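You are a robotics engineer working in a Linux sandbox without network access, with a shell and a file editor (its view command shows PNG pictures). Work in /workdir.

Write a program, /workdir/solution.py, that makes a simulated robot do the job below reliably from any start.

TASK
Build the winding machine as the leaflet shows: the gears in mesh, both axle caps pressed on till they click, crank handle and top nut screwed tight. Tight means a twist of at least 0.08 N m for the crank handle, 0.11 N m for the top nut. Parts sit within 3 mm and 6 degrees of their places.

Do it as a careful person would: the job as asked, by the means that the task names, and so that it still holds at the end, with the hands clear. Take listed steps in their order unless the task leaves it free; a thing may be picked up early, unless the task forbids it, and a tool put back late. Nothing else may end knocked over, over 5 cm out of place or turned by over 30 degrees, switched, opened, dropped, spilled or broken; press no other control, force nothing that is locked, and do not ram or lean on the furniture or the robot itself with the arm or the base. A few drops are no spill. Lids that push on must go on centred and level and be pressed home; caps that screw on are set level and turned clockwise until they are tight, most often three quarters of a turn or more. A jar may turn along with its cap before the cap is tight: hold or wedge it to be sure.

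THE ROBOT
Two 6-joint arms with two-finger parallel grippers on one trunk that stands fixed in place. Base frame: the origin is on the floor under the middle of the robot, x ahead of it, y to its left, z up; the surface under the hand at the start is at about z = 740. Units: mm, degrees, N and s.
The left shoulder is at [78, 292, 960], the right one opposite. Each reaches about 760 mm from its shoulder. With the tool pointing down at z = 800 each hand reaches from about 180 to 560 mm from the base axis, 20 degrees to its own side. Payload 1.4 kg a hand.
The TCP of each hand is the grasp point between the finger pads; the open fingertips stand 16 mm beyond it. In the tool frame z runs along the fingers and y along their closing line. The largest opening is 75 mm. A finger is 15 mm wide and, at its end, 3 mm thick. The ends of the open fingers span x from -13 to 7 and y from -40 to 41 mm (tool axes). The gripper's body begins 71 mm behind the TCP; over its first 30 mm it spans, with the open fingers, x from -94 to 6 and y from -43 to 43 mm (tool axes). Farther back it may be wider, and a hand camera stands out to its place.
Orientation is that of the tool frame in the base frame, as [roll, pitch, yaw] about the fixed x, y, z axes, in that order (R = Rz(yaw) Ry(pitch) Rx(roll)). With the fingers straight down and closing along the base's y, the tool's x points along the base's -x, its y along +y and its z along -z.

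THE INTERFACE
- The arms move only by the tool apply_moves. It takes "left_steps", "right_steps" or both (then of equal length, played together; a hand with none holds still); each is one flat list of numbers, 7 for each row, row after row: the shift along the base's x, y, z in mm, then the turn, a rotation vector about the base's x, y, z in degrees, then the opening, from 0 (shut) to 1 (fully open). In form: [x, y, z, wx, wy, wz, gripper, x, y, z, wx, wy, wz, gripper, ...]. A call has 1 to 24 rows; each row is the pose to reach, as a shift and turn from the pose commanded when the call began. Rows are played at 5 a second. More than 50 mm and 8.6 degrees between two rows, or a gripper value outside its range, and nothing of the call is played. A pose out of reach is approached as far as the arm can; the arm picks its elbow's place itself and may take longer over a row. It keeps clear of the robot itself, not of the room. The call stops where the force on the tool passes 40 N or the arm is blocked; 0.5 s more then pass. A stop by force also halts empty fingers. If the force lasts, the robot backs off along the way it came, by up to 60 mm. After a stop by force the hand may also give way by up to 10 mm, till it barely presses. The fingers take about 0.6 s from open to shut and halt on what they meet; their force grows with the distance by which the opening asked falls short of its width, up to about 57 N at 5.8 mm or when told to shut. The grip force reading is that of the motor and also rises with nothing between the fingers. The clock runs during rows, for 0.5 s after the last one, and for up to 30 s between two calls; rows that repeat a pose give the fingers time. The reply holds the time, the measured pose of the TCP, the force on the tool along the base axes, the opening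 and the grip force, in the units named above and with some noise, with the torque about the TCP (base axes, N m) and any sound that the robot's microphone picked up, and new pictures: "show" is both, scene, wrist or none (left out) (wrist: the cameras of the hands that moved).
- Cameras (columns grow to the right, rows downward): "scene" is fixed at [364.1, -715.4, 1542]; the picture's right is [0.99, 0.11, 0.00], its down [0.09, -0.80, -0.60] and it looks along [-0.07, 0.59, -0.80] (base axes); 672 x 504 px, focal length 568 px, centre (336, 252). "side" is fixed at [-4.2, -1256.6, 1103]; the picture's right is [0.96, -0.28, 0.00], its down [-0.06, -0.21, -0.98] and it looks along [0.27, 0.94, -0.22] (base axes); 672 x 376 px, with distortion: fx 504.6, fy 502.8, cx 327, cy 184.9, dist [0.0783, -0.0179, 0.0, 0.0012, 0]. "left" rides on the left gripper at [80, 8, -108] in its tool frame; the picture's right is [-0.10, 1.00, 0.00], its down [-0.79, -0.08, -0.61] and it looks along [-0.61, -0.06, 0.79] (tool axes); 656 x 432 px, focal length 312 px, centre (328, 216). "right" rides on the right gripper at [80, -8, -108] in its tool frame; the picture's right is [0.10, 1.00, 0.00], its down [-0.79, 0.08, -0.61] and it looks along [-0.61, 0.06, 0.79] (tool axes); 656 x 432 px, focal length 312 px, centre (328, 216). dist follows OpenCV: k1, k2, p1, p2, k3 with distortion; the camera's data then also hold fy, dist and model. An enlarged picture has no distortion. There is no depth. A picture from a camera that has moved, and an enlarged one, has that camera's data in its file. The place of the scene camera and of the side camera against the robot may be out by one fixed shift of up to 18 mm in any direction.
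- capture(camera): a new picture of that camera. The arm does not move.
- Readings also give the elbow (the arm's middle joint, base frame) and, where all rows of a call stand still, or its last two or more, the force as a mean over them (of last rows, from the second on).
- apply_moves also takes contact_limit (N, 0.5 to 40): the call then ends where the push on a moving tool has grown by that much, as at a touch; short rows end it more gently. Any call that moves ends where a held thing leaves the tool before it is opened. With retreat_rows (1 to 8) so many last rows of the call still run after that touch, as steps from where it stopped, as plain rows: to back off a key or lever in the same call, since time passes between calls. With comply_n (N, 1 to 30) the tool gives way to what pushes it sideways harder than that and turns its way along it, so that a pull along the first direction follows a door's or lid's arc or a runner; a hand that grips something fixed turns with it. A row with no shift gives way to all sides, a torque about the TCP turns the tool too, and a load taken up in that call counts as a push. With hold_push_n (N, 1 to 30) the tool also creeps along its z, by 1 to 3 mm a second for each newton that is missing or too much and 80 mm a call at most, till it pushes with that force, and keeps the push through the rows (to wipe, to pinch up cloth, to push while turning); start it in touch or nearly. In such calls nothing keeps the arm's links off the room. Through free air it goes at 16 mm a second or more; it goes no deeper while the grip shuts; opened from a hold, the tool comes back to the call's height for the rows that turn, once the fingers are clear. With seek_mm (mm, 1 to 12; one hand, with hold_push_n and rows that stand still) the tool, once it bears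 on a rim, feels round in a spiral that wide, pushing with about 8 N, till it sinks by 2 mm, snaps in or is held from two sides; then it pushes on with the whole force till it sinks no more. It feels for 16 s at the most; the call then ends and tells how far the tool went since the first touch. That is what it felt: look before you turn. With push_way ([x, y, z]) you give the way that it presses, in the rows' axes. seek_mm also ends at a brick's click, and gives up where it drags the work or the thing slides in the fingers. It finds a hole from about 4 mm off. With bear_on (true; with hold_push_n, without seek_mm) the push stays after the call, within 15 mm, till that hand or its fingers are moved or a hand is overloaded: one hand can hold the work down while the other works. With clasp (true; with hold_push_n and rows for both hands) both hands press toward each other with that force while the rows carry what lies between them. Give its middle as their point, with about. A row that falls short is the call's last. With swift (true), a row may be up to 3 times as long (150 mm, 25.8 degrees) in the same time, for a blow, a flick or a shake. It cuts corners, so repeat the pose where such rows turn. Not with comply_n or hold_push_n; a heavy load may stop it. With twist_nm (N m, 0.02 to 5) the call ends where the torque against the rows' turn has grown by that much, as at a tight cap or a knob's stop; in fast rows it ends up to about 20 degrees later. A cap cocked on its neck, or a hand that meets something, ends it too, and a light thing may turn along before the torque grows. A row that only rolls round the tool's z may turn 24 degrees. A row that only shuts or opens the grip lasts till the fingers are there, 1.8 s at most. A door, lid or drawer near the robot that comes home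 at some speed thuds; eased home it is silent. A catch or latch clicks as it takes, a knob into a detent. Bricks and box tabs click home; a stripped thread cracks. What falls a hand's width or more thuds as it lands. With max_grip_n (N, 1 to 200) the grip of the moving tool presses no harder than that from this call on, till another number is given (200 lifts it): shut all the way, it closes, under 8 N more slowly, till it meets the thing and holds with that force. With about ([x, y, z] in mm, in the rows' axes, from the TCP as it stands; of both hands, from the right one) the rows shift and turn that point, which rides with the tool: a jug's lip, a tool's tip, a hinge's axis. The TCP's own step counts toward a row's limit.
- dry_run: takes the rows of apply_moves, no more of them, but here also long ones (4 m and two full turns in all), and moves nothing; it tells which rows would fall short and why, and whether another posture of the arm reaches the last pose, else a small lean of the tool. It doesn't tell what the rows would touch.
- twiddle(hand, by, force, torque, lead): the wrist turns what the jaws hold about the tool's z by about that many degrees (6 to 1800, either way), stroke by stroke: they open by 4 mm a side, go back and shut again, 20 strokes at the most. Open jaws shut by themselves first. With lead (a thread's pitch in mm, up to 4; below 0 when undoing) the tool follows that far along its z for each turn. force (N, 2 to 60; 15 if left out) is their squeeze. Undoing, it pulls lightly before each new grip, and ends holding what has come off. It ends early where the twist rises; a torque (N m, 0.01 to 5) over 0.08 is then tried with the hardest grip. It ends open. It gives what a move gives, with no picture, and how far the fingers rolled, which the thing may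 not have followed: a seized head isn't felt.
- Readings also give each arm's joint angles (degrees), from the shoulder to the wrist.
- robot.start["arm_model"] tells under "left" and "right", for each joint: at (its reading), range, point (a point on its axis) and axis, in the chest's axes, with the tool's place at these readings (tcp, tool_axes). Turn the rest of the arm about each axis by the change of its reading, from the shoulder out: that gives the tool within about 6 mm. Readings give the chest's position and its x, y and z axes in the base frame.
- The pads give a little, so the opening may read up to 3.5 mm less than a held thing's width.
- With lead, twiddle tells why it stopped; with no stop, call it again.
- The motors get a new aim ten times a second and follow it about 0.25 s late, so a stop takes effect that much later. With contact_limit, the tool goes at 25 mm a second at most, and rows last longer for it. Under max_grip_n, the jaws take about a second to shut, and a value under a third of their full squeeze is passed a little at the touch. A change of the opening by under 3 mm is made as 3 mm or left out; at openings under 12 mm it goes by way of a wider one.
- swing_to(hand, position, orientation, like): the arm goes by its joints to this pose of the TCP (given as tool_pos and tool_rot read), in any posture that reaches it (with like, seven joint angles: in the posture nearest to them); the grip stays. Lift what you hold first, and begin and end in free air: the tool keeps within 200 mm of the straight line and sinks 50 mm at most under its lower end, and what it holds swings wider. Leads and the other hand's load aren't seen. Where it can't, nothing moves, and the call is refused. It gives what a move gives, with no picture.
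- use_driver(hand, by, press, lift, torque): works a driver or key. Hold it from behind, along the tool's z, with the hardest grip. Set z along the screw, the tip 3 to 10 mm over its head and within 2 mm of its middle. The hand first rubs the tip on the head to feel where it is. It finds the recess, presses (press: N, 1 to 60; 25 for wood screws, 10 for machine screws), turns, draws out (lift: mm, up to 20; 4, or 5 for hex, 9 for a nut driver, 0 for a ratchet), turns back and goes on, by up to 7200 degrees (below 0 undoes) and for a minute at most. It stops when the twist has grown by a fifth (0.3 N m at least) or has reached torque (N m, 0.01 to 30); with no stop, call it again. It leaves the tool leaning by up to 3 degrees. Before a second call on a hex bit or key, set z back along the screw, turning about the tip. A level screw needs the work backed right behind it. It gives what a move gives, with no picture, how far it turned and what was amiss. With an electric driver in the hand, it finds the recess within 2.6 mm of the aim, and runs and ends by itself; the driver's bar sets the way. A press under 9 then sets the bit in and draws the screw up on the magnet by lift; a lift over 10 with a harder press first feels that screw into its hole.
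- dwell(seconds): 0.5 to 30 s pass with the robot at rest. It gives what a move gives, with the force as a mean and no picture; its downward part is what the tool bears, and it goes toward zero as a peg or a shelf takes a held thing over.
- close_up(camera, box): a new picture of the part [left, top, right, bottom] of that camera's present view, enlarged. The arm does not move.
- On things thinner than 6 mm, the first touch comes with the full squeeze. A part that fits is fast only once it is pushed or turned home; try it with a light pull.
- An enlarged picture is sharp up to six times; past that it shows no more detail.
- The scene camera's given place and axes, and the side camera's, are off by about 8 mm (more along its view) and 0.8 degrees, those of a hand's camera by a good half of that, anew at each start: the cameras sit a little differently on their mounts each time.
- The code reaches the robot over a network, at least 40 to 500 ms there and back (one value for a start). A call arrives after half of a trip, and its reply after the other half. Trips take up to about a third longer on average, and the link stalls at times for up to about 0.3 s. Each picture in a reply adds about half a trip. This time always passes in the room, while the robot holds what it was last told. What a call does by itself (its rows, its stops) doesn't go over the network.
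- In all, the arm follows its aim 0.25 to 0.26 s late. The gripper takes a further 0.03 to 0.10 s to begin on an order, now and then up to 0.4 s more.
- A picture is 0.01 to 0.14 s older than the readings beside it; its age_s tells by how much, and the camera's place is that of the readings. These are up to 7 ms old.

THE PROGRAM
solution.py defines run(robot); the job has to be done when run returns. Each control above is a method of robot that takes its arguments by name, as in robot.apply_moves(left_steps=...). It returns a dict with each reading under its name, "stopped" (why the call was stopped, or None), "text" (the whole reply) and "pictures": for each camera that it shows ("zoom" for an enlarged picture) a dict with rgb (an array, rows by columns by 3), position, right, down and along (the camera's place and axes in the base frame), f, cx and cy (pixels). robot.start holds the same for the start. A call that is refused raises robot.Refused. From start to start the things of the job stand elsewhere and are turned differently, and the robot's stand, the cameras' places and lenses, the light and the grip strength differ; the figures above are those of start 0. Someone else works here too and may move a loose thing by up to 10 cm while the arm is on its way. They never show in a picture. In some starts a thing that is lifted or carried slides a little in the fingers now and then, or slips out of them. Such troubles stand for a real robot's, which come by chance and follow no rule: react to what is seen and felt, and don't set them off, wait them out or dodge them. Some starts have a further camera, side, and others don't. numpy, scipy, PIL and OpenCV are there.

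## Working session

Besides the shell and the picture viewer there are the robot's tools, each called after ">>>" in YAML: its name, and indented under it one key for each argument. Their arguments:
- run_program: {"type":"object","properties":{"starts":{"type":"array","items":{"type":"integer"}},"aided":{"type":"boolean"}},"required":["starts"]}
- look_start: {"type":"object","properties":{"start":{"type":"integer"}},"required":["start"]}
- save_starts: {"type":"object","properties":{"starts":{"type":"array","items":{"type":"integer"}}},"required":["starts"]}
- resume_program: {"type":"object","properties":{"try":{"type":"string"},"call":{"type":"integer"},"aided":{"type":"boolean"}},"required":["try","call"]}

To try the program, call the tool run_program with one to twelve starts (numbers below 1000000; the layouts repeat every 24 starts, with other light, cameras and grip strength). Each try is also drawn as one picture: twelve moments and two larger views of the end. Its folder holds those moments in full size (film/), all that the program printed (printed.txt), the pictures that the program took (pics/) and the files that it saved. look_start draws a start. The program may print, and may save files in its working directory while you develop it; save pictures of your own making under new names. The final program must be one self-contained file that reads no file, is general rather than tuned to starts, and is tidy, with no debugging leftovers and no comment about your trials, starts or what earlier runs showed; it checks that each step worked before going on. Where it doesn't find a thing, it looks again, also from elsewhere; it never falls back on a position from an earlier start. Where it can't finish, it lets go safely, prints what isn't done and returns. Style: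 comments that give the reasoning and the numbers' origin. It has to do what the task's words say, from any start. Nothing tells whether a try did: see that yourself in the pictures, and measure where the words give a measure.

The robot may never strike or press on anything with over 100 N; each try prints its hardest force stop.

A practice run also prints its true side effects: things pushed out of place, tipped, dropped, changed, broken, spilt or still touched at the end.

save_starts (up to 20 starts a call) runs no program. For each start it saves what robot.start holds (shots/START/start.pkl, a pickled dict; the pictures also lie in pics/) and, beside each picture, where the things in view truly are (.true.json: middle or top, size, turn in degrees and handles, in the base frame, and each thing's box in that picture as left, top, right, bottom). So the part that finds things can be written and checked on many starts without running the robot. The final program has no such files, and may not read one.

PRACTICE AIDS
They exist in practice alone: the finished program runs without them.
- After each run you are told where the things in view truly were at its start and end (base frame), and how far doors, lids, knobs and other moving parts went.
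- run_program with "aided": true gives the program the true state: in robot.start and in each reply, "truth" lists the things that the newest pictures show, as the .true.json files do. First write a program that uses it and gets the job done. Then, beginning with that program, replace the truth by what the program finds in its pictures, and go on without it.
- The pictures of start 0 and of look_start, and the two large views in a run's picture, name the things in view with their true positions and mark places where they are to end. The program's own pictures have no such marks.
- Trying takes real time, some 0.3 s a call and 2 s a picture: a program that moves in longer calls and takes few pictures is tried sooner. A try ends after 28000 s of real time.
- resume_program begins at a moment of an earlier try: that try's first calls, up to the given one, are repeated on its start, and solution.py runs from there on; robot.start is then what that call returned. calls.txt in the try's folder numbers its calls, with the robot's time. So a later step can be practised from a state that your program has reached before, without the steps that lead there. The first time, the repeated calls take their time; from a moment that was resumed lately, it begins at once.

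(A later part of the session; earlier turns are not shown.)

```bash
cd /workdir; cat src/e_parts.py src/f_plan.py src/g_sight.py
```

```text
from d_arm import *

# ---------------------------------------------------------------- the kit, measured in enlarged pictures


def teeth(count, root, pitch):
    """A module 3 gear's outline, a tooth on its x axis; root and pitch are half a tooth's width there."""
    r = 1.5 * count
    flank = [(np.sqrt((r - 3.75) ** 2 - root ** 2), root), (r - 1, pitch), (r + 1.2, 1.75), (r + 3, 0.75)]
    tooth = np.array([(x, -y) for x, y in flank] + flank[::-1])
    return np.vstack([tooth @ rot([0, 0, 360 * i / count])[:2, :2].T for i in range(count)])


def hub(radius, foot, top):
    return Lathe([(radius, foot), (radius, top - 1), (radius - 1, top)])


def bore(top):
    return Lathe([(4.2, 0), (4.2, top)], hole=True, smooth=[0])


DECK = 21.0
TALL_X, IDLER_X, LARGE_X, SOCKET_X = -46.0, -3.5, 75.0, -120.0
CRANK = 38.0  # from the large gear's axis to its brass insert


def axle(x, shoulder, top):
    return Lathe(np.array([(11, 0), (11, 2), (4, 2), (4, shoulder), (3, shoulder), (3, top - 0.8), (2.2, top)])
                 + [0, DECK], at=(x, 0))


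BASE = Shape(Prism(rect(290, 130), 0.8, DECK), Prism(rect(8.6, 14.6), 0, DECK, (SOCKET_X, 0), True, [1], False),
             axle(TALL_X, 120, 129.5), axle(IDLER_X, 24, 33.5), axle(LARGE_X, 24, 33.5), period=360)
BOARD = Prism(rect(220, 280), 0, 6, posts=False)
RIGHT_BOARD = Shape(BOARD, Prism(rect(27, 27), 6, 18, (80, -30), rims=[1]), period=360)
LEFT_BOARD = Shape(BOARD, Prism(rect(30, 30), 6, 21, (-60, 60), rims=[1]), period=360)
HOLDER = pose([-60, 60, 7]) @ spin(90)  # where the yarn guide stands on the left board
SLABS = {BASE: DECK, RIGHT_BOARD: 6.0, LEFT_BOARD: 6.0}  # what parts may rest on, and how thick it is
LARGE = Shape(Prism(teeth(36, 2.8, 2.36), 0, 10, posts=False), hub(14, 10, 22), bore(22),
              Lathe([(5.5, 9), (5.5, 10.1)], at=(CRANK, 0), smooth=[0]), period=10)
IDLER = Shape(Prism(teeth(16, 2.14, 2.35), 0, 10, posts=False), hub(12, 10, 22), bore(22), period=22.5)
SPINDLE = Shape(Prism(teeth(12, 1.93, 2.32), 0, 10, posts=False), hub(13.5, 10, 40.3),
                Prism(rect(17.7, 17.7), 40.3, 67.7), bore(68), period=90)
PLATE = Shape(Lathe([(45, 0.6), (45, 5.5), (19.35, 5.8), (19.35, 15.5)]),
              Prism(rect(18.7, 18.7), 0.6, 15.5, hole=True, posts=False), period=90)
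CORE = Shape(Lathe([(18.4, 0.3), (19.7, 1.2), (15.45, 57.9), (13.85, 59.7)], smooth=[0]),
             Lathe([(4.95, 50), (4.95, 59.7)], hole=True, smooth=[0]),
             Prism(rect(20.5, 20.5), 0.3, 1.5, hole=True, rims=[], posts=False),
             Prism(rect(18.35, 18.35), 1.5, 14, hole=True, rims=[0], posts=False))
CAP = Shape(Lathe([(8.5, 0), (9, 1), (9, 11.35), (7.56, 13.4)], smooth=[1, 2]),
            Lathe([(3.2, 0), (3.2, 9)], hole=True, smooth=[1]))
NUT = Shape(Lathe([(11.15, 0.2), (12.75, 1.85), (12.75, 14.1), (11.7, 16.3)], smooth=[2]),
            Lathe([(3.1, 0.2), (3.1, 12)], hole=True, smooth=[1]))
HANDLE = Shape(Lathe([(1.9, 0), (2.4, 0.6), (2.4, 8), (8.3, 8), (8.4, 14), (10.45, 30), (10.45, 51.2), (8, 57),
                      (0.3, 60)], smooth=[1, 4, 5, 6, 8]))
GUIDE = Shape(Bar(8, 14, 0, 17, 0.5), Bar(14, 17.9, 15, 89, 2), Eyelet(98.2, 8.75, 1.5), period=180)

KIT = {"base": BASE, "right board": RIGHT_BOARD, "left board": LEFT_BOARD, "spindle gear": SPINDLE, "idler gear": IDLER,
       "large gear": LARGE, "first cap": CAP, "second cap": CAP, "yarn plate": PLATE, "winding core": CORE,
       "top nut": NUT, "crank handle": HANDLE, "yarn guide": GUIDE}

# Where the fingers may take a part: how low on its axis their tips go, its width there, and the tool's
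# yaws that meet flats (none for a round place).
GRIPS = {LARGE: [(12.3, 28, ())], IDLER: [(12.3, 24, ())], SPINDLE: [(55, 17.7, (0, 90, 180, 270)), (18, 27, ())],
         PLATE: [(7.9, 38.7, ())], CORE: [(40, 33, ()), (24, 35, ())], CAP: [(2.6, 18, ())],
         NUT: [(3, 25.5, ())], HANDLE: [(36, 20.6, ()), (28, 20.6, ())],
         GUIDE: [(70, 14, (90, 270)), (74, 20.5, (0, 180))]}
# The same for a hand that passes a part on and has to leave its top free, with the height of the pads.
HOLDS = {IDLER: [(2, 53, ())], SPINDLE: [(24, 27, ())], CORE: [(14, 37.5, ())], CAP: [(3.5, 18, ())],
         NUT: [(4, 25.5, ())], HANDLE: [(20, 17.8, ())], GUIDE: [(32, 18, (0, 180)), (32, 14, (90, 270))]}
# Further holds near the ends, good enough to fetch a lying part out of a tight spot.
ENDS = {HANDLE: [(10, 16.7, ()), (48, 20.9, ())], CORE: [(48, 32.4, ())]}
from e_parts import *

# ---------------------------------------------------------------- room for the hand, grasps and ways

YAWS = np.arange(0, 360, 10)
OPEN = 14.0  # the fingers open this much wider than the part
LEVERS = np.array([9, 8, 6, 4, 3, 2])  # mm by which a degree of each joint moves the hand, at the most
TAKING = (0, 18, 35)  # the heights over its grasp at which the hand halts on its way to a part
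# What dry_run refuses: a box round the robot's platform (middle, half sizes), and a radius round shoulders and mast.
PLATFORM, POST = np.array([[0, 0, 820], [182, 458, 38]]), 80.0
EDGE = PLATFORM[1, 0]  # the platform overhangs the table up to here


def off_platform(P):
    return (np.abs(P - PLATFORM[0]) - PLATFORM[1]).max(-1)


def approach(T, mm):
    """Where the hand is this high on its way to take a part: straight over it, or, by the platform, on a slope
    that comes from the front as far as the fingers still pass the part on both sides."""
    closing, T = T[..., :3, 1], T.copy()
    slope = np.array([1.5, 0, 1]) - closing * (closing @ [1.5, 0, 1])[..., None]
    T[..., :3, 3] += mm * np.where(T[..., :1, 3] < EDGE + 18, slope / np.maximum(slope[..., 2:], 0.3), UP)
    return T


def hand_corners(gap):
    y = gap / 2
    P = [(6, y, 15.5), (-5, y, 15.5), (6, y + 3, 15.5), (-5, y + 3, 15.5), (-16, y + 4, 1.6), (-42, y + 9, -21),
         (-68, y + 17, -39), (7, y + 9, -21), (-95, y + 22, -50), (7, y + 22, -50), (-95, 50, -85), (7, 50, -85),
         (-75, 30, -200), (-15, 30, -200), (45, 12, -113), (87, 16, -100), (104, 16, -117), (99, 16, -105),
         (87, 16, -134)]
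    return np.vstack([P, np.array(P) * [1, -1, 1]])


class Scene:
    """What the hand and its load have to keep clear of, as far as it is known now."""

    def __init__(self, things, leaflet, skip=()):
        things = [t for t in things if t.known and t not in skip and not isinstance(t.parent, Arm)]
        self.slabs = [(inv(t.pose), t.shape.hi[:2] + 2, SLABS[t.shape]) for t in things if t.shape in SLABS]
        skins = [(t, t.shape.skin()) for t in things]
        self.points = np.vstack([apply(t.pose, P[P[:, 2] > SLABS.get(t.shape, -2) + 1]) for t, P in skins]
                                + [np.zeros((1, 3))])
        self.leaflet = leaflet

    def ground(self, P):
        z = np.full(P.shape[:-1], TABLE)
        for back, half, height in self.slabs:
            z[np.all(np.abs(apply(back, P)[..., :2]) < half, -1)] = TABLE + height
        return z

    def headroom(self, Ts, gap):
        """How far each pose keeps the hand over table, boards and base, and off the leaflet and the robot."""
        P = np.einsum("nij,kj->nki", Ts[:, :3, :3], hand_corners(gap)) + Ts[:, None, :3, 3]
        x, y, z = P[..., 0], P[..., 1], P[..., 2]
        robot = np.minimum(off_platform(P), np.hypot(x - 60, np.abs(y) - 300) - POST)
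        robot = np.minimum(robot, np.hypot(x, y) - POST)
        free = np.minimum(z - self.ground(P), robot)
        if self.leaflet is not None:
            P = apply(inv(self.leaflet), P)
            free = np.minimum(free, np.clip(np.abs(P[..., 1]) - 230, 0, 80) - P[..., 0] - 8)
        return free.min(1)

    def lifted(self, Ts, gap, most):
        """The poses raised, by this much at the most, where the fingertips would come too near the table."""
        Ts = Ts.copy()
        Ts[:, 2, 3] += np.clip(2.5 - self.headroom(Ts, gap), 0, most)
        return Ts

    def distance(self, T, gap, load=None):
        """From the nearest thing; load is (shape, pose in the hand) and counts as its enclosing cylinder."""
        P = self.points
        P = P[(np.abs(P[:, :2] - T[:2, 3]).max(1) < 190) & (P[:, 2] > T[2, 3] - (60 if load is None else 130))]
        P = apply(inv(T), P)
        free = hand_distance(P, gap).min(initial=40.0)
        if load is not None:
            shape, local = load
            P, low = apply(inv(local), P), apply(T @ local, shape.corners[::5])
            out = np.c_[np.hypot(P[:, 0], P[:, 1]) - shape.hi[:2].max(), np.abs(P[:, 2] - shape.mid[2]) - shape.mid[2]]
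            free = min(out.max(1).min(initial=free), (low[:, 2] - self.ground(low)).min(), off_platform(low).min())
        return free


def grasp(floor, yaw, lean):
    """The tool's pose in a part's frame, with the fingertips' lowest corner at this height."""
    slant = np.radians(min(abs(lean), 45))
    return tool([0, 0, floor + 6.5 * np.cos(slant) + 6 * np.sin(slant)], yaw, lean) @ pose(
        -PAD - UP * 2 * (abs(lean) > 40))


class Options:
    """Tool poses to choose from, each of which has to be in reach and clear at every one of the rises (mm
    upward). Costs count 'a little worse': tight room, joints near their ends, a twisted wrist."""

    def __init__(self, scene, arm, Ts, gap, rises=(0,), extra=0.0):
        self.scene, self.Ts, self.gap, self.costs = scene, Ts, gap, {}
        self.levels = [(approach if rises == TAKING else raised)(Ts, mm) for mm in rises]
        room = np.min([scene.headroom(level, gap) for level in self.levels], 0)
        low, high = arm.solve(self.levels[0]), arm.solve(self.levels[-1])
        joints = np.minimum(leeway(low), leeway(high))
        self.rough = (extra + (np.maximum(25 - joints, 0) / 10) ** 2 + (low[:, 5] / 90) ** 2
                      + np.maximum(3 - room, 0) + np.where((joints < 5) | (room < 1.5), np.inf, 0))

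    def cost(self, i):
        """Adds what takes long to reckon: the nearness of other things."""
        if i not in self.costs:
            free = 40.0 if np.isfinite(self.rough[i]) else 0.0
            for level in self.levels:
                if free > 1.5:
                    free = min(free, self.scene.distance(level[i], self.gap))
            self.costs[i] = self.rough[i] + (max(10 - free, 0) / 4) ** 2 if free > 1.5 else np.inf
        return self.costs[i]

    def worst(self, i, window):
        """Where the poses go round an axis in the steps of YAWS: the worst within these steps of the i-th."""
        return max(self.cost((i + k) % len(self.Ts)) for k in window)

    def bound(self, window):
        return np.max([np.roll(self.rough, -k) for k in window], 0)

    def best(self, window=(0,), extra=0.0):
        """The least cost and its pose, or None."""
        extra = np.broadcast_to(extra, len(self.Ts))
        cost, i = cheapest(self.bound(window) + extra, lambda i: self.worst(i, window) + extra[i])
        return cost, None if i is None else self.Ts[i]


def cheapest(rough, cost, limit=np.inf):
    """The least cost under the limit and its index (or None), given a lower bound for each."""
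    best = None
    for i in np.argsort(rough, axis=None):
        if rough.flat[i] >= limit:
            break
        if cost(i) < limit:
            limit, best = cost(i), i
    return limit, best


def skeleton(hand, q):
    """Points along the middle of the forearm, wrist and hand."""
    T, points, _ = links(hand, q)
    return np.vstack([np.linspace(points[2], points[3], 6), points[4],
                      apply(T, [(-44, 0, -135), (-70, 0, -70), (-15, 0, -70), (0, 0, 0), (80, 0, -115)])])


def apart(arm, q, other, q_other):
    """How far the arms keep from each other at these joint angles, taking each to be 100 mm thick."""
    return np.linalg.norm(skeleton(arm.hand, q)[:, None] - skeleton(other.hand, q_other), axis=2).min() - 100


def find_way(scene, arm, other, goal, margin):
    """Joint angles to pass through on the way to goal: straight if that is clear, else over a higher pose.
    Near its ends the way may be as tight as they are; elsewhere it keeps the margin. None if there is none."""
    gap, load = arm.gap, arm.held and (arm.held.shape, arm.held.local)

    def room(q):
        T = arm.true_pose(q) if q is arm.q or q is goal else shift @ fk(arm.hand, q + bend)
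        return min(scene.distance(T, gap, load), scene.headroom(T[None], gap)[0], apart(arm, q, other, other.q))

    def clear(a, b):
        n = int(np.linalg.norm((b - a) * LEVERS) / 12) + 2
        for t in sorted(np.linspace(0, 1, n)[1:-1], key=lambda t: abs(t - 0.5)):
            q = a + t * (b - a)
            want = min([margin] + [r - 3 + margin / 90 * np.linalg.norm((q - end) * LEVERS) for end, r in ends])
            if room(q) < want:
                return False
        return True

    shift, bend = pose(arm.errors[24:]), arm.error_terms(goal) @ arm.errors[:24]
    ends = [(q, room(q)) for q in (arm.q, goal)]
    if clear(arm.q, goal):
        return [goal]
    random = np.random.default_rng(0)

    def higher(q, mm):
        up = ik(arm.hand, raised(fk(arm.hand, q), mm))
        return up if leeway(up) > 3 else q - [0, mm / 8, 0, 0, 0, 0]

    ways = [[higher((arm.q + goal) / 2, mm)] for mm in (40, 80, 130)]
    ways += [[higher(arm.q, mm), higher(goal, mm)] for mm in (30, 60, 100, 150, 200)]
    ways += [[higher(q, random.uniform(20, 200)) + random.normal(0, 8, 6) for q in (arm.q, goal)] for _ in range(60)]
    for way in ways:
        stops = [arm.q, *way, goal]
        if leeway(np.array(way)).min() > 3 and all(map(clear, stops, stops[1:])):
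            return stops[1:]
    return None


def pinches(shape, G, width):
    """Whether this grasp meets the part with the pads alone, which give by about 1.5 mm each."""
    skin = apply(inv(G), shape.skin())
    return hand_distance(skin, width + OPEN).min() > 1.2 and hand_distance(skin, width).min() > -1.5


@functools.cache
def grasps(shape, grip, lean):
    """The grasps (in the part's frame) at this lean from its axis, one for each of YAWS, and which of them fit."""
    floor, width, flats = grip
    G = np.array([grasp(floor, yaw, lean) for yaw in YAWS])
    return G, pinches(shape, G[flats[0] // 10 if flats else 0], width) & np.isin(YAWS, flats or YAWS)


@functools.cache
def side_grips(shape, ends=False):
    """For each of the part's HOLDS or ENDS, the grasps from all sides and from below that fit, and the width."""
    grips = []
    for height, width, flats in (ENDS if ends else HOLDS).get(shape, ()):
        G = np.array([[tool([0, 0, height], yaw, lean) @ pose(-PAD) for yaw in flats or YAWS]
                      for lean in range(30, 331, 10)])
        grips.append((np.vstack([row for row in G if pinches(shape, row[0], width)]), width))
    return grips


def lengthwise(shape):
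    """Grasps of a round part by its two ends, and its length."""
    foot, top = shape.solids[0].z[[0, -1]]
    return np.array([spin(yaw) @ pose(UP * (foot + top) / 2, rot([side, 0, 0])) @ pose(-PAD)
                     for yaw in YAWS for side in (90, -90)]), top - foot


def opening(G, width):
    """How wide the fingers open for a grasp; more where they meet the part's axis at a slant."""
    return min(width + OPEN + 30 * abs(G[2, 1]), 75)


def askew(Ts):
    """Fingers that close along a slope reach the part one before the other, and one of them is low."""
    return (Ts[:, 2, 1] / 0.26) ** 2


def grasp_options(scene, arm, shape, T, grip, lean, rises):
    G, fits = grasps(shape, grip, lean)
    return Options(scene, arm, T @ G, grip[1] + OPEN, rises, np.where(fits, askew(T @ G), np.inf))
from f_plan import *

# ---------------------------------------------------------------- following known things with the hands' cameras

FOUND = 0.42  # share of a shape's edges that a picture must show; fits in a wrong place stay near 0.25
Match = collections.namedtuple("Match", "score edges pose lesson")  # the pose is in the camera's frame


class Sight:
    def __init__(self, robot):
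        self.robot, self.belief = robot, Belief()
        self.arms = {hand: Arm(robot, hand, self.belief) for hand in SIDE}
        self.things = {name: Thing(self.belief, name, shape) for name, shape in KIT.items()}
        self.base, self.leaflet, self.random = self.things["base"], None, np.random.default_rng(0)
        lens = robot.start["pictures"]["left"]
        self.focal, self.frame = lens["f"], np.array(lens["rgb"].shape[1::-1], float)

    def scene(self, *skip):
        return Scene(self.things.values(), self.leaflet, skip)

    def zoom(self, arm, points, margin=6.0):
        """A picture enlarged as far as it still shows these points with a margin in mm."""
        P = apply(inv(arm.camera.pose), points)
        P[:, 2] = np.maximum(P[:, 2], 30)
        u, border = self.frame / 2 + self.focal * P[:, :2] / P[:, 2:], margin * self.focal / P[:, 2].mean()
        lo, hi = np.clip(u.min(0) - border, 0, self.frame), np.clip(u.max(0) + border, 0, self.frame)
        half = np.clip(((hi - lo) / self.frame).max(), 1 / 6, 1) * self.frame / 2
        mid = np.clip((lo + hi) / 2, half, self.frame - half)
        return arm.picture(np.clip(np.r_[mid - half, mid + half], 0, np.tile(self.frame, 2)))

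    def hiders(self, arm, thing):
        """What may stand between this arm's camera and the thing, with poses in the camera's frame."""
        if thing is arm.fingers:
            return []
        back = inv(arm.camera.pose)
        others = [a.fingers for a in self.arms.values()] + [t for t in self.things.values() if t.known]
        # A board that is known a little too high would hide edges of what rests on it. The guide stands in one.
        boards = [o for o in others if SLABS.get(o.shape) == 6 and thing.shape is not GUIDE]
        under = [o for o in boards if np.all(np.abs(apply(inv(o.pose), thing.mid)[:2]) < o.shape.hi[:2])]
        return [(o.shape, back @ o.pose) for o in others if o is not thing and o not in under]

    def match(self, arm, pic, thing):
        """Fits the thing from where it is expected and, the more it is in doubt, from more places around."""
        T0, J, S = thing.seen_from(arm.camera)
        shape, others = thing.shape, self.hiders(arm, thing)
        mid, axis = apply(T0, shape.mid), T0[:3, 2]
        level = np.eye(3) - np.outer(axis, axis) * (shape.period == 0)
        doubt = (np.sqrt(np.linalg.eigvalsh(S[:3, :3])[-1])
                 + np.radians(np.sqrt(np.linalg.eigvalsh(level @ S[3:, 3:] @ level)[-1])) * shape.radius * 0.6)
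        random, root = np.random.default_rng(0), np.linalg.cholesky(S)
        starts = [T0] + [nudge(T0, root @ random.normal(size=6), mid) for _ in range(int(min(doubt / 1.2, 14)))]
        if shape.period and axis @ S[3:, 3:] @ axis > (shape.period / 5) ** 2:
            starts += [T0 @ spin(shape.period * share) for share in np.arange(-2, 4) / 6 if share]
        coarse = [mm for mm in (12, 7, 4, 2.5) if mm < max(2.6, 3.5 * doubt)]
        fits = sorted((fit(shape, T, pic, T0, S, others, coarse) for T in starts), key=lambda f: -f[1] * min(f[3], 40))
        T, score, C, count = max((fit(shape, f[0], pic, T0, S, others, (1.5, 0.8, 0.5)) for f in fits[:2]),
                                 key=lambda f: f[1] * min(f[3], 40))
        if thing is self.base:
            # Its long sides fit as well a little farther along; what stands on it does not.
            score = min(score, 2 * self.fittings(arm, pic, thing, T) - 0.5)
        # Of a held part the fingers hide much, and it is sought only where it should be.
        enough = 22 if isinstance(thing.parent, Arm) else 40
        return Match(score * min(count / enough, 1), count, T, (J, S, gap6(T, T0, shape.mid), C))

    def fittings(self, arm, pic, slab, T):
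        """The share that shows of the edges of what stands on a slab, at this pose in the camera's frame:
        about 0.75 if the pose is right and 0.3 if not. Gear teeth are left out, since they may have turned."""
        parts = [(t.shape, T @ t.local) for t in self.things.values() if t.parent is slab]
        hands = [(t.shape, inv(arm.camera.pose) @ t.pose) for a in self.arms.values() for t in (a.fingers, a.held) if t]
        hiders = [(slab.shape, T)] + hands + parts
        fits = [fit(shape, P, pic, P, spread(0.7, 0.2), [h for h in hiders if h[1] is not P], (1.5, 0.8))
                for shape, P in [(Shape(*slab.shape.solids[1:]), T.copy())] + parts if shape not in (LARGE, IDLER)]
        return np.average([f[1] for f in fits] + [0.5], weights=[min(f[3], 60) * f[1] for f in fits] + [5])

    def measure(self, arm, pic, thing, moved=None):
        """Learns from the picture where the thing is, and tells whether it was there. With moved (a
        covariance) it also tries whether the thing has shifted by about that much since it was last seen."""
        def retry(loose, doubt):
            loose.loosen(doubt)
            again = self.match(arm, pic, thing)
            if again.score > max(found.score + 0.05 * (1 + (thing is self.base)), FOUND):
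                return again
            loose.loosen(-doubt)
            return found

        found = self.match(arm, pic, thing)
        if moved is not None and not (thing is self.base and found.score > 0.75):
            found = retry(thing, moved)
        # Now and then an arm is some millimetres farther off than the filter thinks.
        if thing is self.base and found.score < 0.6:
            found = retry(arm, 0.6 ** 2)
        # A held part is sought only where it should be; seen edge-on, it shows few of its edges.
        seen = found.score > (0.33 if thing is arm.held else FOUND)
        if seen:
            self.belief.learn(*found.lesson)
            if thing.parent is None and thing.shape not in SLABS:
                self.settle(thing)
        return seen

    def settle(self, part):
        """A loose part touches what it rests on, which tells its height better than its size in a picture."""
        P = apply(part.pose, np.vstack([part.shape.corners, [0, 0, 0]]))
        ground = self.scene(part).ground(P + 0.3 * (P - part.mid))
        low = P[P[:, 2].argmin()]
        if np.ptp(ground) == 0 and abs(ground[0] - low[2]) < 8:
            J = part.slopes(low)[2:3]
            prior = J @ self.belief.P @ J.T
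            share = prior[0] / (prior[0] + 1.0 ** 2)
            self.belief.learn(J, prior, share * (ground[0] - low[2]), prior * (1 - share))

    def look(self, arm, thing, moved=None, points=None):
        margin = 6 + 2 * np.sqrt(thing.seen_from(arm.camera)[2][:2, :2].trace())
        pic = self.zoom(arm, apply(thing.pose, thing.shape.corners) if points is None else points, margin)
        return self.measure(arm, pic, thing, moved)
```

```bash
cd /workdir; cat src/h_hands.py
```

```text
from g_sight import *

# ---------------------------------------------------------------- going, taking, fitting and letting go

SLID = spread((2.5, 1, 2.5), (3, 7, 4))  # how far a part may have slid in the fingers, in the tool's axes
SHOVED = spread((6, 6, 0.01), (0.01, 0.01, 3))  # how far the base may have been shifted unnoticed
NUDGED = spread((6, 6, 2), (5, 5, 10))  # the same for a loose part
OVER_FINGERS = np.array([0, -0.28, 0.96])  # a camera's line of sight that passes well over the fingertips


def bite(part):
    """How far a foot has to sink to be past the chamfers; the guide's flat foot can also tip into its socket."""
    return 3.5 if part.shape is GUIDE else 1.6


class Lost(Trouble):
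    """A thing is not where it was last seen."""

    def __init__(self, thing):
        super().__init__(f"the {thing.name} is not where it was")
        self.thing = thing


class Hands(Sight):
    def other(self, arm):
        return self.arms["left" if arm.hand == "right" else "right"]

    def go(self, arm, T):
        if not arm.synced:
            arm.sync()
        arm.watching = None
        # Fast moves stray by up to 15 mm, so a tighter way is taken slowly.
        for margin, pace in ((22, 45), (9, 12)):
            way = find_way(self.scene(), arm, self.other(arm), arm.joints_for(T), margin)
            if way:
                for q in way:
                    arm.travel(q, pace)
                return
        raise Trouble(f"there is no clear way for the {arm.hand} arm")

    def park(self, arm):
        rest = tool([270, 400 * SIDE[arm.hand], 970])
        if np.linalg.norm(arm.pose[:3, 3] - rest[:3, 3]) > 40:
            self.go(arm, rest)

    def view(self, arm, point, distance, yaw=None, lean=10, past=(), across=None, coming=()):
        """Goes where the camera has the point well over the fingertips, near this yaw and lean if it can.
        It looks past these things and across this direction, and keeps off the other arm's coming poses."""
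        yaws, leans = (a.ravel() for a in np.meshgrid(YAWS[::2], np.arange(-10, 81, 15)))
        Ts = np.array([tool([0, 0, 0], *angles) for angles in zip(yaws, leans)])
        C = Ts @ arm.mount
        rays = C[:, :3, :3] @ OVER_FINGERS
        Ts[:, :3, 3] = point - C[:, :3, 3] - rays * distance
        yaw = heading(arm.pose[:3, 1]) - 90 if yaw is None else yaw
        scene = self.scene()
        extra = (wrap(yaws - yaw) / 25) ** 2 + ((leans - lean) / 12) ** 2 + np.maximum(40 - scene.headroom(Ts, 75), 0)
        other = self.other(arm)
        for busy in [other.q] + [other.solve(T) for T in coming]:
            extra += [0 if apart(arm, q, other, busy) > 35 else np.inf for q in arm.solve(Ts)]
        for thing in past:
            back = inv(thing.pose)
            extra += 30 * thing.shape.hides(apply(back, point - rays * distance), apply(back, point))
        if across is not None:
            extra += 30 * (rays @ unit(across)) ** 4
        best = Options(scene, arm, Ts, 75, (-15, 10), extra).best()[1]
        try:
            if best is not None:
                self.go(arm, best)
        except Trouble:
            return False
        return best is not None

    def watch(self, arm, point, target):
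        """Has the other hand's camera join in each check, from another side: one camera tells depth poorly."""
        other = self.other(arm)
        past = [t for t in self.things.values() if t.known and t not in (arm.held, target, self.base)]
        hand = Thing(None, "hand", Fingers())
        hand.local, hand.shape.gap = pose(point + 20 * UP - arm.held.pose[:3, 3]) @ arm.pose, arm.gap
        across, coming = point - arm.camera.pose[:3, 3], [hand.local, raised(hand.local, -35)]
        if self.view(other, point, 300, -70 * SIDE[other.hand], 25, past + [hand], across, coming):
            other.watching = target

    def see(self, arm, thing, moved, points=None):
        if not self.look(arm, thing, moved, points):
            raise Lost(thing)

    def base_around(self, near):
        """The base's axles and the edges around this point of it."""
        corners = apply(self.base.pose, BASE.corners)
        close = (np.linalg.norm((corners - near)[:, :2], axis=1) < 80) & (corners[:, 2] < near[2] + 30)
        return corners[close & (corners[:, 2] > TABLE + 10)]

    def see_base(self, arm, near):
        if not self.look(arm, self.base, SHOVED, self.base_around(near)):
            self.see(arm, self.base, SHOVED)

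    # -- taking and letting go

    def take(self, arm, part, G, width):
        """Takes the part with this grasp, looking at it anew on the way down."""
        planned = part.pose @ G
        self.park(self.other(arm))
        arm.grip(opening(G, width) + 12)
        self.go(arm, approach(planned, 35))
        self.see(arm, part, NUDGED)
        if not part.shape.period:
            G = spin(twist(inv(part.pose) @ planned @ inv(G))) @ G
        if np.abs(gap6(part.pose @ G, planned, PAD) * [1, 1, 1, 1, 1, 0.4]).max() > 6:
            return False
        arm.line(approach(part.pose @ G, 18), about=PAD)
        arm.grip(opening(G, width))
        self.see(arm, part, NUDGED)
        arm.line(arm.dipped(part.pose @ G, -3, PAD), pace=7, about=PAD)
        self.see(arm, part, NUDGED)
        arm.trim(part.pose @ G, PAD, 0.7)
        arm.dip(gap6(arm.pose, part.pose @ G, PAD)[2], PAD)
        self.clasp(arm, part, width)
        arm.rise(self.engaged(part) + 8, 5)
        self.lift(arm, 25)
        self.see(arm, part, SLID)
        return True

    def lift(self, arm, mm):
        """Raises the hand; one that is low by the robot's platform first comes out from under it."""
        P = apply(arm.pose, hand_corners(arm.gap))
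        if arm.held:
            P = np.vstack([P, apply(arm.held.pose, arm.held.shape.corners)])
        out = EDGE + 8 - P[P[:, 2] < PLATFORM[0, 2], 0].min(initial=np.inf)
        if out > 0 and arm.pose[2, 3] < TABLE + 50:
            arm.line(pose([out, 0, 4]) @ arm.pose, 5, free=False)
        arm.rise(mm, 10)

    def engaged(self, part):
        """How deep the part's foot is on an axle or in a socket."""
        P, foot = self.scene(part).points, part.pose[:3, 3]
        near = np.linalg.norm((P - foot)[:, :2], axis=1) < (20 if part.shape is GUIDE else 4.5)
        return P[near, 2].max(initial=foot[2]) - foot[2]

    def clasp(self, arm, part, width, newtons=45.0):
        before = arm.gap
        arm.grip(0, newtons)
        # The pads give by up to 3.5 mm.
        gap = arm.gap
        if not -4.5 < gap - width < 3:
            arm.grip(before)
            raise Trouble(f"the fingers closed to {gap:.0f} mm on the {part.name}")
        # Closing pads bring a part to their middle and lay its axis flat between them.
        local = inv(arm.pose) @ part.pose
        part.hand_to(arm, spread((0.7, 0.5, 0.6), (1.5, 2, 1.5)))
        pinch, flat = apply(local, part.shape.mid), np.zeros(3)
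        if abs(local[1, 2]) < 0.8:
            pinch = pinch + local[:3, 2] * ((PAD - pinch) @ local[:3, 2])
            flat = rvec(tip_onto(local[:3, 2], local[:3, 2] * [1, 0, 1]))
        part.local, arm.held = nudge(local, np.r_[0, -pinch[1], 0, flat], pinch), part

    def let_go(self, arm, parent):
        part = arm.held
        arm.grip(arm.gap + OPEN + 2)
        part.hand_to(parent, spread(0.6, 1.5))
        arm.held = None
        arm.loosen(0.25 ** 2)

    # -- fitting

    def fitted(self, arm, seat, period=0, near=None, guided=False):
        """The tool's pose that has the held part on the seat, turned as little as its fit allows. A part
        pivots easily between the pads, so once an axle guides it the hand need not lean after it."""
        local, now = arm.held.local, inv(seat) @ (arm.pose if near is None else near)
        if guided:
            upright = tip_onto(local[:3, 2] * [1, 0, 1], now[2, :3] * [1, 0, 1])
            local = nudge(local, np.r_[0, 0, 0, rvec(upright)], PAD)
        yaw = twist(now @ local)
        return seat @ spin(period * round(yaw / period) if period else yaw) @ inv(local)

    def offset(self, part, seat):
        """The part's foot in the seat's frame."""
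        return (inv(seat) @ part.pose)[:3, 3]

    def check(self, arm, seat, touched=True):
        """Looks at the held part and at the base; contact may have bent the arm and rocked the base."""
        if touched:
            arm.loosen(0.2 ** 2)
            arm.held.loosen(spread(0.2, (0.5, 1.5, 0.7)))
            self.base.loosen(spread((0.25, 0.25, 0.01), (0.01, 0.01, 0.15)))
        part, other, seen = arm.held, self.other(arm), False
        shown = self.look(arm, part, SLID)
        around = self.base_around(apply(seat, [0, 0, self.offset(part, seat)[2]]))
        if other.watching:
            # That camera has not moved, so its pictures hold the base still and show what the work does.
            pic = self.zoom(other, np.vstack([apply(part.pose, part.shape.corners), around]))
            seen = self.measure(other, pic, self.base) or self.look(other, self.base, SHOVED)
            if other.watching is not self.base:
                other.watching.loosen(spread(0.05, (0.2, 0.2, 0.3 + 1.5 * touched)))
                self.measure(other, pic, other.watching)
            watched = self.measure(other, pic, part, SLID / 2 if shown else SLID)
            shown, seen = shown or watched, seen and watched
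        if not shown:
            raise Lost(part)
        # One camera has to see both, since the two arms may differ by more than a fit allows.
        pic = self.zoom(arm, around, 8)
        if not (self.measure(arm, pic, self.base, None if seen else SHOVED) or seen):
            self.see(arm, self.base, SHOVED)
        if other.watching not in (None, self.base):
            self.measure(arm, pic, other.watching)

    def sunk(self, part, seat, height):
        """Whether the part's foot has gone into the opening at this height over the seat."""
        x, y, z = self.offset(part, seat())
        if z < height - bite(part) and np.hypot(x, y) > 4:
            raise Trouble(f"the {part.name} has gone down beside its place")
        return z < height - bite(part)

    def enter(self, arm, seat, height, depth, period=0, near=None, guided=False):
        """Takes the held part's foot straight down through a roomy opening at this height over the seat.
        seat is a function, since each picture betters what is known of it."""
        part = arm.held
        for rise in (12, 4):
            arm.line(raised(self.fitted(arm, seat(), period, near), height + rise), rise, part.local[:3, 3])
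            self.check(arm, seat(), False)
        level = raised(self.fitted(arm, seat(), period, near), self.offset(part, seat())[2])
        arm.trim(level, part.local[:3, 3], 0.4, rolling=period > 0)
        self.lower(arm, seat, height - depth, period, 2.5, False)
        if not self.sunk(part, seat, height):
            self.ease(arm, seat, height, period, guided)
            self.lower(arm, seat, min(height - depth, self.offset(part, seat())[2]), period, 2.5, False)

    def ease(self, arm, seat, height, period=0, guided=False):
        """The same for a tight opening, from 2.5 mm over it: aims with the wrist and dips by the shoulder.
        A part that stays on the rim is rubbed in, but for the handle, under which the gear would turn."""
        part = arm.held

        def over():
            return self.offset(part, seat())[2] - height

        def goal():
            return raised(self.fitted(arm, seat(), period, guided=guided), height)

        for attempt in range(4):
            if self.sunk(part, seat, height):
                return
            if attempt or not 0.7 < over() < 4.5:
                touched = guided or over() < 1
                arm.line(arm.dipped(goal(), -2.5, part.local[:3, 3]), 2.5, part.local[:3, 3], free=not touched)
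                self.check(arm, seat(), touched)
            arm.trim(goal(), part.local[:3, 3], 0.22, rolling=period > 0)
            arm.dip(over() + bite(part) + 1.9, part.local[:3, 3])
            self.check(arm, seat())
            if part.shape is not HANDLE and not self.sunk(part, seat, height):
                arm.rub(part.local[:3, 3], 1.5 if guided else 0.7, 5 if period == 180 else 1.5 * (period > 0))
                self.check(arm, seat())
        if not self.sunk(part, seat, height):
            raise Trouble(f"the {part.name} does not go on")

    def lower(self, arm, seat, height, period=0, pace=6.0, guided=True):
        """Slides the held part down and tells how high over the seat it then is."""
        arm.line(raised(self.fitted(arm, seat(), period, guided=guided), height), pace, PAD, free=False)
        self.check(arm, seat())
        return self.offset(arm.held, seat())[2]

    def slide(self, arm, seat, heights, period=0, pace=6.0, guided=True):
        """The same in stages, so that a part that binds is rubbed free before it drags the base along."""
        for height in heights:
            for _ in range(3):
                if self.lower(arm, seat, height, period, pace, guided) < height + 6:
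                    break
                arm.rub(arm.held.local[:3, 3], 1.5, 0)
                self.check(arm, seat())
                if self.offset(arm.held, seat())[2] < height + 6:
                    break
            else:
                raise Trouble(f"the {arm.held.name} binds on its axle")

    def leave(self, arm, seat, rise):
        """Lets the part slide the rest of its way, and tells how high over its seat it stays."""
        part, other = arm.held, self.other(arm)
        where = inv(seat()) @ part.pose
        self.let_go(arm, self.base)
        arm.rise(rise)
        height = self.height(other if other.watching else arm, part, seat, heading(where[:3, 0]), where[2, 3])
        self.park(other)
        return height

    def pick(self, arm, part, places, cov):
        """Puts the part at the one of these places on the base where it shows best; gives that picture and score."""
        pic = self.zoom(arm, np.vstack([apply(T, part.shape.corners[::3]) for T in places]))
        tries = []
        for T in places:
            part.put(inv(self.base.pose) @ T, cov, self.base)
            tries.append((self.match(arm, pic, part).score, part.local))
        score, part.local = max(tries, key=lambda t: t[0])
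        return pic, score

    def height(self, arm, part, seat, yaw, up_to):
        """Finds a part that rests on its axle somewhere between its seat and this height."""
        self.see_base(arm, seat()[:3, 3])
        places = [raised(seat(), z) @ spin(yaw) for z in np.arange(0, max(up_to, 0) + 3, 4)]
        # The handle's seat gives way, since the gear turns.
        side = 2.5 if part.shape is HANDLE else 0.3
        if not self.measure(arm, self.pick(arm, part, places, spread((side, side, 1.5), (1, 1, 4)))[0], part):
            raise Lost(part)
        return self.offset(part, seat())[2]
```

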